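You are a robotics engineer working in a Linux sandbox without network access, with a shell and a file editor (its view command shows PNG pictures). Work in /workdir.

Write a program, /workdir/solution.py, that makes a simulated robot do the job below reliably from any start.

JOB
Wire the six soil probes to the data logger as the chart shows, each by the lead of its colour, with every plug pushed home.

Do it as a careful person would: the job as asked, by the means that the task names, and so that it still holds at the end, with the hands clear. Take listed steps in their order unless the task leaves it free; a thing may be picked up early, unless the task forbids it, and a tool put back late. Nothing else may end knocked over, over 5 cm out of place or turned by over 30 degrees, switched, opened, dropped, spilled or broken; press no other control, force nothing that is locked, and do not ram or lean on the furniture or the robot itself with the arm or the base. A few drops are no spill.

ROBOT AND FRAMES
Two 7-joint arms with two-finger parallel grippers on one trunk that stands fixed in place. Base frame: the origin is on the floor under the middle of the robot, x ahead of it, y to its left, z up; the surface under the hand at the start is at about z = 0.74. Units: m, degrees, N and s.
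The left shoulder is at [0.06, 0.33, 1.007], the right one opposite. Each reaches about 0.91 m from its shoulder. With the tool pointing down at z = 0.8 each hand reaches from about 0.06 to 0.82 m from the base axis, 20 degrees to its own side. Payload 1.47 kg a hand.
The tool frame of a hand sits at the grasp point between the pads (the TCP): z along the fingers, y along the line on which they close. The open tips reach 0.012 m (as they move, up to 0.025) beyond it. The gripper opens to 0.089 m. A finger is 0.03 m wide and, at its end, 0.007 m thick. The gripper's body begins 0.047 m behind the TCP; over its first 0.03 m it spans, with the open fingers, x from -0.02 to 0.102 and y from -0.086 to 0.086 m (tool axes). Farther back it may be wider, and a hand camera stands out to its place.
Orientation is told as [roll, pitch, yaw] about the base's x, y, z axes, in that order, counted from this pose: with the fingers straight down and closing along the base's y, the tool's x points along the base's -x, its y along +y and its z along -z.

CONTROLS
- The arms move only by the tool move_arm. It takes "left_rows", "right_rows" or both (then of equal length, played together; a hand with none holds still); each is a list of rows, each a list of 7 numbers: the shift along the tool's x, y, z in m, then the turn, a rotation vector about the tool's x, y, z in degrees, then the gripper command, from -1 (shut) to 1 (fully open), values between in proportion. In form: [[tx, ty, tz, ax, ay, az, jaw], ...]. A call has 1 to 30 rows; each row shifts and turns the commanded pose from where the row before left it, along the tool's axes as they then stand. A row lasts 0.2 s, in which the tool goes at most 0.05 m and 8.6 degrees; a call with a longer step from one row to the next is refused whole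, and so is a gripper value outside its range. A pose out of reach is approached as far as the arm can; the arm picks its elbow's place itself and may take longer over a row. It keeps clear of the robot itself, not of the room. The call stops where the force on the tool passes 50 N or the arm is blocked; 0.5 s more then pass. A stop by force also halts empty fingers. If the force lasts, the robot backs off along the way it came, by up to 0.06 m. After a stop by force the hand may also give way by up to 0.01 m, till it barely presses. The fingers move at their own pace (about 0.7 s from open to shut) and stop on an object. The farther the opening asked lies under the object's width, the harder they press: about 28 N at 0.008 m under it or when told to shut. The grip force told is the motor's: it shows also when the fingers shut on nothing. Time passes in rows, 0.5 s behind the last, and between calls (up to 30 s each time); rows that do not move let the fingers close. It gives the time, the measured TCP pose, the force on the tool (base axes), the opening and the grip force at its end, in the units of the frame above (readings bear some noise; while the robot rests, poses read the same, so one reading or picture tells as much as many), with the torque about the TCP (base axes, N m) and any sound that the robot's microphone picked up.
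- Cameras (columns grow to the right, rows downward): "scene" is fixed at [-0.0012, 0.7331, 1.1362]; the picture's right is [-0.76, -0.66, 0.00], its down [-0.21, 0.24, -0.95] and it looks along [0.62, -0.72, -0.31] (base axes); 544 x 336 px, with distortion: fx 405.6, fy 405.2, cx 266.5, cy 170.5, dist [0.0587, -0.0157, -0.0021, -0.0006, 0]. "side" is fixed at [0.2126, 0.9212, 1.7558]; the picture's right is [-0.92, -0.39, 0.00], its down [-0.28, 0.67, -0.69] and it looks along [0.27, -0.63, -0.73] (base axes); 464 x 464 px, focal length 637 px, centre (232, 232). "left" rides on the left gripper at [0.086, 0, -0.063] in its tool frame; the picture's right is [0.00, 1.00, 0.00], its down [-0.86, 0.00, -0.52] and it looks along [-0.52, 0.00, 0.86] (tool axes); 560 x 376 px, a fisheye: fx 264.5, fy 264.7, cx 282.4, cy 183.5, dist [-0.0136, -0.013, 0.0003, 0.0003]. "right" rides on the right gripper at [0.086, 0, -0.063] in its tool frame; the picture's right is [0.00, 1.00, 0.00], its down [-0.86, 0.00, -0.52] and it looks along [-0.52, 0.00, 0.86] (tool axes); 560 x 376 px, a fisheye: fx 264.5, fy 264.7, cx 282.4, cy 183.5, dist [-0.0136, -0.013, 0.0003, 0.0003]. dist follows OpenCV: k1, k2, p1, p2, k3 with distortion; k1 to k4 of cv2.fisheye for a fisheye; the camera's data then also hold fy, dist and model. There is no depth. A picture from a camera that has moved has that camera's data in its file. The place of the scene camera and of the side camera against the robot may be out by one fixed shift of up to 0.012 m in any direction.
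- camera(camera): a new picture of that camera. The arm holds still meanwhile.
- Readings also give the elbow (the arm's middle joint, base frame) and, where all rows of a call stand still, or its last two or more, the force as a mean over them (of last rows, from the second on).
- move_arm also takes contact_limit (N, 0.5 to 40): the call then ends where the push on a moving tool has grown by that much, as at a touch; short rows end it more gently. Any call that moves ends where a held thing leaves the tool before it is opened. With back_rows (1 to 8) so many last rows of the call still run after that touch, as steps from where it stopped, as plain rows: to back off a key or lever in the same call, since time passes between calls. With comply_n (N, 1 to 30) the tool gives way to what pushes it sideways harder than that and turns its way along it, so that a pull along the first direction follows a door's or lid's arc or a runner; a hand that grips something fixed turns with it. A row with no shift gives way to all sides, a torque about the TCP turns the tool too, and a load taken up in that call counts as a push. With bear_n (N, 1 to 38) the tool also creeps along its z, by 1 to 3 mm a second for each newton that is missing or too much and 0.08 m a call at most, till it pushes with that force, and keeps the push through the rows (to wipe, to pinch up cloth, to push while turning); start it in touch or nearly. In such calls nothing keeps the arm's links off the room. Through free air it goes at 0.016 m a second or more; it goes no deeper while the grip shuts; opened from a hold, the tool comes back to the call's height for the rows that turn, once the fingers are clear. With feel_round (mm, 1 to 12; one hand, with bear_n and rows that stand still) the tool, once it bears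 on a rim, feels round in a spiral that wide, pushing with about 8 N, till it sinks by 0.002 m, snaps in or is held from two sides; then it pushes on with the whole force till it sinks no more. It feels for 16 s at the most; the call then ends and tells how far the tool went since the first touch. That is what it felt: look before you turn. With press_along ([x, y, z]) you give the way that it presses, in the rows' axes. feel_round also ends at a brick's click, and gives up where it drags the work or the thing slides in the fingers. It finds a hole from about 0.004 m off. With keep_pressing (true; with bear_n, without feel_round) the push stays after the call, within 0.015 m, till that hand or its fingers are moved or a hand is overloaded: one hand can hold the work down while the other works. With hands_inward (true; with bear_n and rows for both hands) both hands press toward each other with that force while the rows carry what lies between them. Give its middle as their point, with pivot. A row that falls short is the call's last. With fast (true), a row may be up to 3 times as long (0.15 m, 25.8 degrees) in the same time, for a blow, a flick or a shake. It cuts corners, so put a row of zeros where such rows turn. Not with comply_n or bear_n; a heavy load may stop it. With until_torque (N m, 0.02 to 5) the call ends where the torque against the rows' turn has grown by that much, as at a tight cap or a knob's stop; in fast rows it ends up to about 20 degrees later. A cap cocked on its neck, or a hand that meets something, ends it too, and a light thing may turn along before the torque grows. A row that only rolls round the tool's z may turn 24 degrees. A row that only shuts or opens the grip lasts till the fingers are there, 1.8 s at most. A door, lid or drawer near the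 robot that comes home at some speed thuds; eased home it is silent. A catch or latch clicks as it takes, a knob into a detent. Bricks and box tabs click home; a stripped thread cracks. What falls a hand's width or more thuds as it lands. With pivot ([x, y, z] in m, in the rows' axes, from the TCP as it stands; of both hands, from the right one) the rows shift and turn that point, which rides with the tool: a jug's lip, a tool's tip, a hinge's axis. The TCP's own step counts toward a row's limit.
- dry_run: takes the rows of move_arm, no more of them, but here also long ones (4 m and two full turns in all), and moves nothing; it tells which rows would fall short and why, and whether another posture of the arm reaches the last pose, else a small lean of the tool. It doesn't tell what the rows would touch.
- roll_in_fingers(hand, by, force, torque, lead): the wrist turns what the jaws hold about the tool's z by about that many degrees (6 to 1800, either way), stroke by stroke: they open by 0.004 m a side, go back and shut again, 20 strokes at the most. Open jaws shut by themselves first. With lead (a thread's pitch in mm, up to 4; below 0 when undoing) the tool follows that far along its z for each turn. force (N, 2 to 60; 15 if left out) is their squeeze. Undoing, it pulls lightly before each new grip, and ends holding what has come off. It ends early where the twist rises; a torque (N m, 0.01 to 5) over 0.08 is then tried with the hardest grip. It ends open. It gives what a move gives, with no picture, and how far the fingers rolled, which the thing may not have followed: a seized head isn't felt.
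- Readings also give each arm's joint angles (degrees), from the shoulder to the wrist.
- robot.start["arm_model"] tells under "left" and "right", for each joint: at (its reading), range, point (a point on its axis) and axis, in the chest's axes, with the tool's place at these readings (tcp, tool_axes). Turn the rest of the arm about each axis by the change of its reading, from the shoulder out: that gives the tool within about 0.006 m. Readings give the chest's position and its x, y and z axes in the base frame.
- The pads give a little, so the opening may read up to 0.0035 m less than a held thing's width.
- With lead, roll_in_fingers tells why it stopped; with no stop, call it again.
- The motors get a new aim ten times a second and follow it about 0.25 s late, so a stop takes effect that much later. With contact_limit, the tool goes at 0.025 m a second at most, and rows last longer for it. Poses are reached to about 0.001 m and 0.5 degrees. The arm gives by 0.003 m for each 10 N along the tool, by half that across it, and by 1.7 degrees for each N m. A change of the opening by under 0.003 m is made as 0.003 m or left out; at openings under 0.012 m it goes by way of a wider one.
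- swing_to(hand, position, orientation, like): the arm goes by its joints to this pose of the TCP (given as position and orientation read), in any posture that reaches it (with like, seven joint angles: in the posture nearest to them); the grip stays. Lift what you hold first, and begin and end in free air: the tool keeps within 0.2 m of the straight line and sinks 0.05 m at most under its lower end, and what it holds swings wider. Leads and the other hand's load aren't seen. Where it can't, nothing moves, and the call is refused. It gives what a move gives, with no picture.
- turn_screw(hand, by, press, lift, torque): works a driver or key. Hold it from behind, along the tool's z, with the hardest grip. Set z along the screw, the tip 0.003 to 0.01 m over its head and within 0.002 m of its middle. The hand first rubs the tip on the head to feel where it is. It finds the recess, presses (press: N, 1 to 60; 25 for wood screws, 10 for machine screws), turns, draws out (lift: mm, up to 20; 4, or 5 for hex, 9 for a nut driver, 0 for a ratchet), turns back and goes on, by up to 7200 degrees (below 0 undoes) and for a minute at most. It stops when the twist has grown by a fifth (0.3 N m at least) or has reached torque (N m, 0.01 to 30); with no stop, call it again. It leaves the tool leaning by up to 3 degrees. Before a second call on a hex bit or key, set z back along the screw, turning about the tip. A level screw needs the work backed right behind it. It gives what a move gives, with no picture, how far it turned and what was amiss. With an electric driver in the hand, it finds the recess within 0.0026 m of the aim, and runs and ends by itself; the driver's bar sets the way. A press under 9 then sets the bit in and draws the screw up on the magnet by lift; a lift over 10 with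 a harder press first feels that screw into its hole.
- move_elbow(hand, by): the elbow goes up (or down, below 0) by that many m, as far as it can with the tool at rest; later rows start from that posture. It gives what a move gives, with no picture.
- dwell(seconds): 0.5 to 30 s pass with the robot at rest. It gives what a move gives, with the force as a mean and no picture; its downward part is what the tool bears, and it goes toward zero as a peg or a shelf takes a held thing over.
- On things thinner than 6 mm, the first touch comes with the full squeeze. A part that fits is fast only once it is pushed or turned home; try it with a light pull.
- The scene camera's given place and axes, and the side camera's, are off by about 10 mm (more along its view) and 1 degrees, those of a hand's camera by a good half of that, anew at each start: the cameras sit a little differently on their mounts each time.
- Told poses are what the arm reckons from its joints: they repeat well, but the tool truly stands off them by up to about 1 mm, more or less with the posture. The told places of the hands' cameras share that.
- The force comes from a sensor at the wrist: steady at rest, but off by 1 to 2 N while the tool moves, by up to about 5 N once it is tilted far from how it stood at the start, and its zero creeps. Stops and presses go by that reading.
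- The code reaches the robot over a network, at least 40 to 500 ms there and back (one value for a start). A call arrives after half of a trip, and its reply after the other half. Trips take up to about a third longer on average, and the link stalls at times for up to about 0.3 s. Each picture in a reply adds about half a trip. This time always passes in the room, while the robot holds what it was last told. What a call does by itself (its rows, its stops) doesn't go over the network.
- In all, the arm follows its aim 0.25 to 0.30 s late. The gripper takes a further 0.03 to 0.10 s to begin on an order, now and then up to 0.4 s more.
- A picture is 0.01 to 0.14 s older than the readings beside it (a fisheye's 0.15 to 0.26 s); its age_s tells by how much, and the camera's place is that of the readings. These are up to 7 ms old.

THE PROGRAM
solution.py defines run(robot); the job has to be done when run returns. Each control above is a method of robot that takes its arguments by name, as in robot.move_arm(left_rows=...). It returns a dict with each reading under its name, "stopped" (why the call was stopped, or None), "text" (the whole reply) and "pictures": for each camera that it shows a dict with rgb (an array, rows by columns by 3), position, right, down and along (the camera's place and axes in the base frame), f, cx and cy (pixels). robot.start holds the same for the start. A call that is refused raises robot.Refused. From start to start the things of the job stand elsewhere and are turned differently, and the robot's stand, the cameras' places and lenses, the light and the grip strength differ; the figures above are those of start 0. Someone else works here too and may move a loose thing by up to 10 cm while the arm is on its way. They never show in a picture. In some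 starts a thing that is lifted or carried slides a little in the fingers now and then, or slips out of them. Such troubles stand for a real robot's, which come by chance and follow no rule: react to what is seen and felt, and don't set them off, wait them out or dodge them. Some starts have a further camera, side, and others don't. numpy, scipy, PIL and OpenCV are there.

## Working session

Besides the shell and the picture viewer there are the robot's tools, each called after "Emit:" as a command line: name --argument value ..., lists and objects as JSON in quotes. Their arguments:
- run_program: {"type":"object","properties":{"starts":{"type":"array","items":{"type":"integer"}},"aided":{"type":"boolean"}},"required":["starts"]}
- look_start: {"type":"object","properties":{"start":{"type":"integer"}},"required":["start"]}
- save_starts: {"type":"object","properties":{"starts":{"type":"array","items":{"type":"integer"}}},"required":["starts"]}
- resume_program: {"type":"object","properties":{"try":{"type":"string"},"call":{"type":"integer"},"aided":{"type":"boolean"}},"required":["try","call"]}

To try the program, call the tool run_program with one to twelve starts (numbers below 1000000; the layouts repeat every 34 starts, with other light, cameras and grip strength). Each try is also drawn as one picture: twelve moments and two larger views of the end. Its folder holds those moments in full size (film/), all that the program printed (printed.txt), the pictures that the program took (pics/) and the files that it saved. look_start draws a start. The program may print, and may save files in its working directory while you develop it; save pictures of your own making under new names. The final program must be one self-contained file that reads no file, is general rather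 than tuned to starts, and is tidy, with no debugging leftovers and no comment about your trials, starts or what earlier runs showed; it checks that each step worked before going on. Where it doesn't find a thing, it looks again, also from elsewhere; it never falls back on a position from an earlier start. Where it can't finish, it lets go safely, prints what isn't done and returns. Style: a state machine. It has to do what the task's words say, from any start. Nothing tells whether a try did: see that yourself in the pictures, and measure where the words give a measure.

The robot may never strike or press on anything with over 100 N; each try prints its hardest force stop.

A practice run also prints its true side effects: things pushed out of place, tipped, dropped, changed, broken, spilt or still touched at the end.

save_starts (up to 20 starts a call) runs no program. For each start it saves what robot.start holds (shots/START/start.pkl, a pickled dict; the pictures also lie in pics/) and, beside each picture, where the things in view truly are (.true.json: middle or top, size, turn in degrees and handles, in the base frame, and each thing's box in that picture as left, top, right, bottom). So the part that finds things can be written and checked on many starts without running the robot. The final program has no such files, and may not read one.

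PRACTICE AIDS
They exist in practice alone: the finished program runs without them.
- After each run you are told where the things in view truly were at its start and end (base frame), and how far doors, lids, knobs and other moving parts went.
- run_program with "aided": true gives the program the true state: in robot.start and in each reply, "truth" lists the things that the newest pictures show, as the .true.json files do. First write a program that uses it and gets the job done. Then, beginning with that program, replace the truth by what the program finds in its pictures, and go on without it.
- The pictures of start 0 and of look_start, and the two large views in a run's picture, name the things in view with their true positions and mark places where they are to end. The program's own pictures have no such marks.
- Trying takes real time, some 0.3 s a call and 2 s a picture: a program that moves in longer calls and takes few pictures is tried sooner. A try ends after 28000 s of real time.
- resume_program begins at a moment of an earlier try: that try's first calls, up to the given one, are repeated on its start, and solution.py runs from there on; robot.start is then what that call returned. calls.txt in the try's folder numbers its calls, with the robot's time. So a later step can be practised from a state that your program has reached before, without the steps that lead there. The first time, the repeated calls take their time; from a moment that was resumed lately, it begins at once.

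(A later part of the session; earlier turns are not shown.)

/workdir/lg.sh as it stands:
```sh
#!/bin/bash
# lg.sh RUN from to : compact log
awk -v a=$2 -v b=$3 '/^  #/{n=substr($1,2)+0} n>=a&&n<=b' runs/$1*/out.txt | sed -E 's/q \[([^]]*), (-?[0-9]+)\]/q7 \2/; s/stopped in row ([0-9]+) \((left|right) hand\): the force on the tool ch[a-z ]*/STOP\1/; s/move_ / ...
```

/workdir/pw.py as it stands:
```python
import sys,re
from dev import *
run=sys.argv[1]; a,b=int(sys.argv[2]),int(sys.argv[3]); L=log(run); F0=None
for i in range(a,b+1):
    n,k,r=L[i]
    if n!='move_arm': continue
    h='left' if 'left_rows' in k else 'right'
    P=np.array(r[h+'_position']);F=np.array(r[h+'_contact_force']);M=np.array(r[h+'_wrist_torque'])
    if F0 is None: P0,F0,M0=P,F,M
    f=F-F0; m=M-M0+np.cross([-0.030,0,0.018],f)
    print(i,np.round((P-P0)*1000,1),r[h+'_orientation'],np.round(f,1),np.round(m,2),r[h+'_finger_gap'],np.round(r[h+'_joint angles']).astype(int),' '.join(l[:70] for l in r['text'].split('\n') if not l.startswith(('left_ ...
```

```bash
cd /workdir
cat > sl.py <<'E'
import sys,re,glob
run=sys.argv[1]; a=int(sys.argv[2]) if len(sys.argv)>2 else 0; b=int(sys.argv[3]) if len(sys.argv)>3 else 99999
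n=0; last=None; push=[]; line=''
def flush():
    global line
    if line: print(line)
    line=''
for l in open(sorted(glob.glob(f'/workdir/runs/{run}'))[-1]+'/out.txt'):
    m=re.match(r'  #(\d+)',l)
    if m:
        n=int(m.group(1))
        if a<=n<=b and 'left the t' in l: line+=' SLIP'
        if a<=n<=b and 'snap' in l: line+=' SNAP'
        continue
    l=re.sub(r' +',' ',re.sub(r' \(cpu.*','',l.rstrip()))
    if l.startswith(' == PLAN'):
        v=[[float(x) for x in g.split()] for g in re.findall(r'\[(.*?)\]',l)]
        if last is None: last=v; print('boxes',[(round(x[0],3),round(x[1],3),x[3]) for x in v])
        for i,(p,q) in enumerate(zip(last,v)):
            if abs(p[0]-q[0])+abs(p[1]-q[1])>0.002 or abs(p[3]-q[3])>1:
                if a<=n<=b: line+=f' BOX{i} {1000*(q[0]-p[0]):+.0f} {1000*(q[1]-p[1]):+.0f} {q[3]-p[3]:+.1f}'
                last[i]=q
        continue
    if not a<=n<=b: continue
    if l.startswith((' == GRIP',' == RAKE')):
        flush(); m=re.match(r' == (\w+) (\w+) \[ ?(\S+) (\S+) \S+ ?\] yaw (\S+) sc (\S+) c (\S+) > (\S+) (\w)\w+ sw (\S+) grip (.*?) roll (\S+)( spot)?',l); g=m.groups()
        line=f"{n} {g[1]} {float(g[2]):.3f},{float(g[3]):.3f},{g[4]} c{g[6]} >{g[7]} {g[8]}{g[9]} {g[10].replace(' ','') if g[0]=='GRIP' else 'RAKE'}"+(f' r{g[11]}' if g[11]!='0' else '')+(' relay' if g[12] else '')
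    elif l.startswith(' depth'): line+=f' d{float(l.split()[1])*1000:.1f}'
    elif l.startswith(' push'): line+=f' {float(l.split()[2]):.1f}'
    elif l.startswith(' moved'): line+=f' MOVED{float(l.split()[1])*1000:.0f}'
    elif l.startswith((' == SEARCH',' == INSPECT',' == FINISH')): line+=' '+l.split()[1]
    elif not l.startswith(' '): line+=f' !{n} '+l[:70]
flush()
E
python sl.py 059_start0; python sl.py 059_start25 0 330;  python sl.py 059_start29 0 330;  python sl.py 059_start36 0 400
```

```text
boxes [(0.674, 0.374, 20.5), (0.699, 0.098, -1.1), (0.674, -0.171, -9.1)]
40 purple 0.643,0.039,71 c0.06 >2.2 r-60 (7,-7,9,0) r7 d8.6 10.4 10.9 SNAP 14.6
64 purple 0.602,0.039,79 c0.02 >1.4 l10 (7,0,9,0) d8.3 10.3 SNAP 14.3
86 yellow 0.567,0.275,-105 c0.03 >1.0 l-60 (7,0,9,0) d8.1 9.2 9.8 SNAP 12.9
111 green 0.563,0.130,-68 c0.09 >1.3 l-60 (12,0,9,0) r-14 d9.4 11.4 SNAP 14.9
132 green 0.521,0.120,-55 c0.07 >0.2 l-60 (7,0,9,0) r-14 d9.4 10.1 10.9 SNAP 15.3
157 red 0.467,0.251,-86 c0.05 >0.0 l-60 (7,0,9,-2) d9.0 10.5 11.0 SNAP 15.1
179 red 0.430,0.202,-66 c0.06 >1.1 l-60 (12,0,9,0) d8.5 10.0 10.7 SNAP 14.7
202 blue 0.462,0.056,82 c0.03 >1.2 l10 (7,0,9,0) d8.2 SNAP 13.5
224 blue 0.396,0.102,92 c0.07 >2.0 l10 (12,0,9,0) r-7 d8.0 9.2 9.8 10.9 SNAP 14.1
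249 yellow 0.487,0.227,-97 c0.20 >0.1 l-60 (0,0,-5,0) relay !255 GRIP: the fingers don't get the yellow plug alone
259 white 0.531,-0.006,84 c0.24 >1.5 l-60 (0,0,-32,-2) relay
275 white 0.466,-0.009,91 c0.02 >1.5 l10 (12,0,9,0) d6.4 d7.5 9.6 SNAP 13.6
299 white 0.510,0.016,85 c0.20 >2.1 r-60 (0,0,-16,0) relay
314 white 0.464,0.039,90 c0.18 >2.1 r-60 (0,0,-5,0) relay
329 white 0.513,0.062,88 c0.07 >2.1 r-60 (7,0,9,0) r14 d9.7 SNAP 15.4
351 yellow 0.487,0.227,-97 c0.26 >0.1 l-60 (0,0,-32,0) relay
366 yellow 0.441,0.182,-98 c0.05 >0.1 l-60 (12,0,9,0) d8.5 13.3 SNAP 15.3 INSPECT FINISH
boxes [(0.604, 0.267, 7.6), (0.648, 0.007, -1.7), (0.624, -0.263, -11.1)]
39 green 0.559,0.129,-90 c0.07 >0.2 l-60 (7,7,9,0) r-7 d8.3 10.1 12.0 SNAP 14.2
64 purple 0.599,-0.095,75 c0.20 >2.2 r-60 (0,-16,9,0) relay
80 purple 0.510,-0.096,93 c0.02 >2.2 r-60 (7,0,9,0) d7.0 8.5 9.0 SNAP 13.2
104 purple 0.558,-0.103,82 c0.03 >1.4 l10 (7,0,9,0) d8.5 10.4 10.9 SNAP 14.8
127 white 0.603,-0.013,82 c0.19 >1.5 l10 (0,-20,9,0) relay
142 white 0.534,0.040,86 c0.04 >1.5 l10 (12,0,9,0) d9.4 11.5 13.1 14.6 16.5 MOVED5 11.5 12.5 14.1 16.1 MOVED5 11.7 14.1 21.9 !178 REGRIP: the white plug doesn't go home
189 white 0.509,-0.001,30 c0.12 >1.5 r-60 (7,0,9,-2) r7 d8.2 13.7 19.2 MOVED10 !208 REGRIP: the right arm was stopped on its way BOX1 +12 +1 +7.1
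212 white 0.556,-0.022,80 c0.04 >1.5 r-60 (12,0,9,0) !224 FEEL: the right arm was stopped on its way
231 white 0.514,-0.050,26 c0.04 >1.5 r-60 (12,0,9,0) !243 FEEL: the right arm was stopped on its way
250 white 0.582,-0.088,18 c0.06 >1.5 r-60 (12,0,9,0) !262 FEEL: the right arm was stopped on its way
271 white 0.548,-0.043,58 c0.04 >1.5 r-60 (12,0,9,0) !283 FEEL: the right arm was stopped on its way
290 white 0.562,-0.118,16 c0.04 >1.5 r-60 (12,0,9,0) d8.3 14.0 20.9 MOVED12 15.3 MOVED5 18.4 !317 REGRIP: the white plug doesn't go home
boxes [(0.612, 0.432, 0.2), (0.578, 0.154, -1.4), (0.574, -0.111, -9.9)]
40 purple 0.547,0.057,87 c0.25 >2.2 r-60 RAKE
52 purple 0.525,0.057,85 c0.19 >1.4 l10 (0,-16,9,0) relay
67 purple 0.463,0.117,90 c0.18 >1.4 l10 (7,0,9,2) d6.6 8.8 SNAP 12.9
89 purple 0.496,0.087,104 c0.06 >2.2 r-60 (7,0,9,0) r7 !95 GRIP: the fingers don't get the purple plug alone
99 purple 0.497,0.089,104 c0.23 >2.2 r-60 (0,0,-32,0) relay
114 purple 0.416,0.119,110 c0.05 >2.2 r-60 (7,0,9,0) r7 d8.5 10.2 12.8 SNAP 14.8
138 yellow 0.474,0.316,-95 c0.02 >1.0 l-60 (7,0,9,0) d8.0 9.8 12.4 SNAP 14.5
160 green 0.470,0.179,-68 c0.02 >0.2 l-60 (7,0,9,0) d6.5 d6.3 !176 FEEL: the green plug doesn't find its socket
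183 green 0.498,0.259,-13 c0.07 >0.2 l-60 (7,0,9,0) d6.5 8.3 SNAP 11.0 BOX0 +1 +1 -0.1
204 green 0.444,0.157,-52 c0.03 >1.3 l-60 (7,0,9,0) d8.8 SNAP 14.7
225 white 0.455,0.040,94 c0.01 >2.1 l10 (7,0,9,0) d7.7 9.9 SNAP 14.2
249 yellow 0.431,0.301,-73 c0.04 >0.1 l-60 (7,0,9,0) d6.4 d6.6 SNAP 12.8
271 red 0.349,0.168,-84 c0.03 >1.1 l-60 (7,0,9,0) d8.6 10.0 SNAP 13.1
292 red 0.297,0.162,-134 c0.03 >0.0 l-60 (7,0,9,0) d-0.9 d6.8 20.7 MOVED0 !313 REGRIP: the red plug has slipped out of the fingers
319 red 0.576,0.483,-21 c0.03 >0.0 l-60 (12,0,9,0)
boxes [(0.632, 0.324, 0.9), (0.617, 0.054, -3.9), (0.66, -0.215, -0.7)]
39 green 0.547,0.126,-90 c0.04 >0.2 l-60 (7,0,9,0) d6.7 8.2 SNAP 12.0
65 green 0.565,0.128,-77 c0.06 >1.3 r-25 (7,7,9,0) r-7 d9.3 SNAP 14.9
86 purple 0.529,-0.053,86 c0.02 >2.2 r-60 (7,0,9,0) d7.2 8.2 9.1 SNAP 13.0
112 purple 0.565,-0.085,82 c0.04 >1.4 l10 (7,-12,9,0) SLIP d10.6 25.5 MOVED5 !131 REGRIP: the purple plug has slipped out of the fingers BOX1 +2 -1 +1.0
136 purple 0.610,-0.013,-3 c0.21 >1.4 l10 (0,7,32,0) relay !139 GRIP: the purple plug is not where it was
143 purple 0.610,-0.013,-1 c0.21 >1.4 l10 (0,7,32,0) relay !153 PUT_DOWN: the left arm was stopped on its way
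159 white 0.522,-0.141,82 c0.01 >1.5 l10 (7,0,9,0) d14.4 21.8 MOVED14 18.1 MOVED7 17.3 !185 REGRIP: the white plug doesn't go home
194 white 0.531,-0.073,23 c0.09 >1.5 l10 (7,0,9,0) d11.7 20.1 MOVED9 18.7 MOVED8 19.2 !220 REGRIP: the white plug doesn't go home
230 white 0.575,-0.124,33 c0.04 >1.5 r-60 (12,0,9,0) d7.5 13.7 19.4 MOVED12 15.5 MOVED6 17.1 !257 REGRIP: the white plug doesn't go home
266 white 0.574,-0.173,19 c0.07 >1.5 r-25 (7,0,9,0) r14 !278 FEEL: the right arm was stopped on its way
285 white 0.576,-0.124,26 c0.07 >1.5 r-25 (7,0,9,0) r14 !297 FEEL: the right arm was stopped on its way
304 white 0.578,-0.171,22 c0.07 >1.5 r-25 (7,0,9,0) r14 !316 FEEL: the right arm was stopped on its way
323 white 0.576,-0.123,27 c0.07 >1.5 r-25 (7,0,9,0) r14 d5.4 d4.2 !339 FEEL: the white plug doesn't find its socket
347 white 0.578,-0.170,22 c0.09 >1.5 r-60 (7,0,9,0) d8.4 14.2 18.9 MOVED10 !366 REGRIP: the right arm was stopped on its way BOX1 +37 -10 +22.7
370 purple 0.674,-0.021,21 c0.22 >1.4 r-60 (0,7,32,0) relay !373 GRIP: the purple plug is not where it was
377 purple 0.674,-0.018,21 c0.22 >1.4 r-60 (0,7,32,0) relay !390 PUT_DOWN: the right arm was stopped on its way
398 yellow 0.469,0.072,-98 c0.02 >0.1 l-60 (7,0,9,0)
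```

```bash
cd /workdir && python sl.py 059_start29 318 1100 | cut -c1-210 | awk 'NR<12 || /SNAP|REGRIP/'; python pw.py 059_start25 153 160 | cut -c1-130;  ./lg.sh 059_start36 112 127 175; ./lg.sh 059_start29 292 309 175
```

```text
boxes [(0.612, 0.432, 0.2), (0.578, 0.154, -1.4), (0.574, -0.111, -9.9)]
319 red 0.576,0.483,-21 c0.03 >0.0 l-60 (12,0,9,0) d6.8 11.5 17.0 MOVED8 14.9 20.3 MOVED10 15.8 !347 REGRIP: the red plug doesn't go home
357 red 0.536,0.546,12 c0.07 >0.0 l10 (7,-7,9,0) r-14 d8.1 14.9 20.9 MOVED11 15.5 MOVED5 15.4 !384 REGRIP: the red plug doesn't go home
394 red 0.578,0.589,4 c0.08 >0.0 l-60 (7,0,9,0) d13.6 17.7 MOVED9 15.5 MOVED6 16.4 !422 REGRIP: the red plug doesn't go home
432 red 0.532,0.502,-1 c0.10 >0.0 l10 (7,-7,9,0) d9.6 16.3 MOVED8 16.9 MOVED6 16.3 !458 REGRIP: the red plug doesn't go home
471 red 0.579,0.559,13 c0.14 >0.0 l-60 (7,0,9,0) d10.4 17.5 MOVED10 17.0 MOVED6 16.4 !497 REGRIP: the red plug doesn't go home BOX0 +55 +22 -31.6
510 red 0.619,0.574,0 c0.14 >0.0 l10 (7,0,9,0) d14.3 20.4 MOVED14 17.9 MOVED7 17.5 !536 REGRIP: the red plug doesn't go home
549 red 0.615,0.570,4 c0.21 >0.0 l-60 (7,0,9,0) r7 d8.6 15.6 MOVED9 16.7 MOVED6 17.6 !576 REGRIP: the red plug doesn't go home
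587 red 0.610,0.559,3 c0.24 >0.0 l10 (7,-7,9,0) r7 !602 AIM: the sockets of a planter are not in sight
609 red 0.610,0.562,2 c0.23 >0.0 l10 (12,0,9,0) r7 !624 AIM: the sockets of a planter are not in sight
631 red 0.611,0.559,4 c0.24 >0.0 l10 (7,-7,9,0) r7 !646 AIM: the sockets of a planter are not in sight
807 red 0.611,0.557,3 c0.24 >0.0 l10 (7,-7,9,0) r7 d8.5 14.6 23.1 MOVED17 15.7 MOVED4 15.2 !839 REGRIP: the red plug doesn't go home !845 RECOVER: the left arm was stopped on its way BOX0 +41 -3 -21.6
851 blue 0.374,0.057,93 c0.02 >2.0 l10 (7,0,9,0) d7.0 8.0 8.5 9.0 SNAP 12.9
874 blue 0.337,0.062,95 c0.04 >1.2 l10 (7,0,9,0) r7 d6.9 8.5 9.0 9.8 SNAP 13.9
948 white 0.493,0.121,14 c0.06 >1.5 r-25 (7,-7,9,0) r-7 d9.7 11.3 SNAP 15.1 SEARCH SEARCH SEARCH SEARCH SEARCH SEARCH SEARCH FINISH !1024 Not done: the red lead is not plugged into its planter.
154 [0. 0. 0.] [0.2, -12.0, -1.4] [0. 0. 0.] [0. 0. 0.] 0.0127 [  22   52   28   75  -37   53 -121] left joints allow a turn about
155 [13.2 -1.2  0.3] [0.2, -11.3, -1.7] [-0.5 -0.6  0.7] [-0.01  0.03 -0.  ] 0.0127 [  23   54   28   70  -36   55 -124] left join
156 [15.6 -1.7 -0.2] [0.3, -10.4, -1.5] [-10.    4.2   2.5] [-0.04  0.07  0.  ] 0.0127 [  23   55   28   68  -35   57 -125] left j
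157 [17.3 -2.5 -0.4] [0.5, -10.1, -1.6] [-10.4   2.7   2. ] [-0.01  0.1   0.05] 0.0127 [  24   56   28   66  -35   58 -125] left j
158 [18.9 -3.  -0.4] [0.5, -9.9, -1.4] [-10.6   1.5   2. ] [ 0.05  0.11 -0.  ] 0.0127 [  24   57   27   65  -34   58 -125] left jo
159 [21.  -3.4 -0.2] [0.4, -9.5, -1.4] [-11.    1.8   2. ] [ 0.05  0.08 -0.  ] 0.0127 [  24   57   27   64  -34   59 -126] left jo
160 [21.1 -3.5 -0.1] [0.4, -9.4, -1.4] [0.2 0.  0.1] [ 0.    0.05 -0.01] 0.0216 [  24   57   27   64  -34   59 -126] left joints a
  #112 camera left
 == GRIP purple [ 0.5652 -0.0848  0.7463] yaw 82 sc 0.91 c 0.04 > 1.4 left sw 10 grip (7 -12 9 0) roll 0 (cpu 40)
  #113 l 3 [0.5367 -0.1047 0.8659] [-12.2 -7.0 83.8] q7 -39 F [0.3 0.2 -0.2] gap 0.0216 t 293.4 
  #114 l 4 [0.5495 -0.1004 0.8084] [-12.3 -6.9 83.8] q7 -38 F [-0.1 0.4 -0.3] gap 0.0216 t 297.1 
  #115 camera left
  #116 l 1 [0.5544 -0.0969 0.7868] [-12.3 -7.0 83.9] q7 -38 F [0.2 0.4 -0.3] gap 0.0216 t 299.3 
  #117 l 7 [0.5573 -0.096 0.7751] [-12.2 -6.9 83.8] q7 -38 F [0.3 0.4 0.1] gap 0.0216 t 301.5 
  #118 l 12 [0.5589 -0.0961 0.7695] [-12.2 -6.9 83.8] q7 -38 F [-0.2 0.6 0.6] gap 0.0219 t 304.4 >> STOP11
  #119 l 1 [0.5588 -0.0961 0.771] [-12.3 -6.9 83.8] q7 -38 F [0.1 0.0 0.3] gap 0.0216 t 305.4 
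  #120 l 1 [0.5588 -0.0961 0.7709] [-12.2 -6.9 83.3] q7 -38 F [0.1 0.2 0.1] gap 0.0123 t 306.9 
  #121 camera left
 == CARRY  (cpu 40)
  #122 l 20 [0.553 -0.0072 0.865] [0.0 -6.8 -3.9] q7 -134 F [0.5 0.4 0.0] gap 0.0123 t 317.2 
 == AIM  (cpu 40)
  #123 camera left
 == FEEL  (cpu 40)
  #124 l 5 [0.568 -0.0091 0.8098] [0.0 -6.8 -3.9] q7 -132 F [-0.2 0.3 -0.3] gap 0.0123 t 321.9 
  #125 l 3 [0.5826 -0.0118 0.8143] [1.4 -6.3 -4.1] q7 -133 F [0.1 0.6 0.4] gap 0.0 t 332.7 >> the left tool went since the first touch: [0.0068 -0.0017  | stopped in row 3 (le
  depth 0.010623021865161812 0.0015333434383507166 0.004350856749994136
 == PUSH  (cpu 40)
  #126 l 8 [0.5979 -0.015 0.814] [1.6 -5.0 -4.4] q7 -135 F [-7.7 0.9 1.6] gap 0.0 t 335.3 
  push 10.125 25.519233218590472 [-7.5  0.6  1.9] [-0.0567  0.0983 -0.0193]
 == REGRIP  (cpu 40)
  #127 l 1 [0.5975 -0.0149 0.8142] [1.6 -4.8 -4.4] q7 -135 F [-1.0 -0.1 -0.2] gap 0.0219 t 337.0 
  #292 camera left
 == GRIP red [0.2975 0.162  0.7462] yaw -134 sc 0.99 c 0.03 > 0.0 left sw -60 grip (7 0 9 0) roll 0 (cpu 70)
  #293 l 3 [0.3139 0.1785 0.8643] [0.1 -7.1 -134.1] q7 37 F [0.1 0.3 -0.8] gap 0.022 t 702.3 
  #294 l 4 [0.3089 0.1732 0.806] [0.0 -7.0 -134.0] q7 36 F [0.5 -0.1 -0.2] gap 0.022 t 705.8 
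  #295 camera left
  #296 l 1 [0.3088 0.1731 0.7844] [-0.1 -11.2 -134.3] q7 32 F [0.1 -0.1 -0.8] gap 0.022 t 707.7 
  #297 l 6 [0.3072 0.1719 0.7726] [-0.1 -11.2 -134.3] q7 33 F [0.5 0.1 -0.3] gap 0.022 t 709.7 
  #298 l 12 [0.3069 0.1706 0.7677] [-0.1 -11.2 -134.3] q7 33 F [0.2 0.0 0.5] gap 0.022 t 712.2 >> STOP9
  #299 l 1 [0.3068 0.171 0.7685] [-0.1 -11.2 -134.3] q7 33 F [0.2 0.1 -0.5] gap 0.022 t 713.1 
  #300 l 1 [0.3069 0.1709 0.7686] [-0.1 -11.2 -134.3] q7 33 F [0.2 0.1 -0.4] gap 0.0128 t 714.3 
  #301 camera left
 == CARRY  (cpu 70)
  #302 l 25 [0.5523 0.5021 0.86] [-0.2 -6.8 0.0] q7 127 F [0.3 0.0 -0.4] gap 0.0128 t 736.3 
 == AIM  (cpu 70)
  #303 camera left
 == FEEL  (cpu 71)
  #304 l 5 [0.5687 0.5021 0.8048] [-0.1 -6.8 0.0] q7 124 F [0.3 0.0 -0.4] gap 0.0128 t 740.7 
  #305 l 3 [0.5721 0.5007 0.8017] [-0.1 -6.4 -0.1] q7 125 F [-3.4 -1.1 -0.8] gap 0.0128 t 758.2 >> the left tool went since the first touch: [0.0004 -0.0015 
  depth -0.0008696079788565592 0.0012149899751336367 -0.004773885794453592
  #306 l 1 [0.5707 0.5036 0.8076] [0.0 -6.9 -0.3] q7 125 F [0.5 0.0 0.0] gap 0.0128 t 759.1 
  #307 l 3 [0.5798 0.5007 0.8035] [-1.6 -6.2 -0.1] q7 126 F [0.1 0.1 -0.2] gap 0.0128 t 775.3 >> the left tool went since the first touch: [0.0075 -0.0032  | stopped in row 3 
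  depth 0.006750500942544546 0.0011909503182980761 -0.002973885794453568
 == PUSH  (cpu 71)
  #308 l 8 [0.5942 0.5007 0.8036] [-1.9 -5.2 0.2] q7 128 F [-5.6 0.4 0.4] gap 0.0128 t 777.6 
  push 10.0 20.748635183278648 [-5.9  0.4  0.8] [-0.0121  0.072   0.0069]
 == REGRIP  (cpu 71)
  #309 l 1 [0.5942 0.5004 0.8037] [-2.0 -5.2 0.1] q7 128 F [0.1 0.4 -0.4] gap 0.0216 t 779.2 
```

```bash
cd /workdir && wc -l src/*.py
```

```text
   70 src/dev_wrap.py
  109 src/p1_geometry.py
  208 src/p2_sockets.py
  179 src/p3_plugs.py
   78 src/p4_chart.py
  240 src/p5_arm.py
  307 src/p6_plan.py
  402 src/p7_job.py
 1593 total
```

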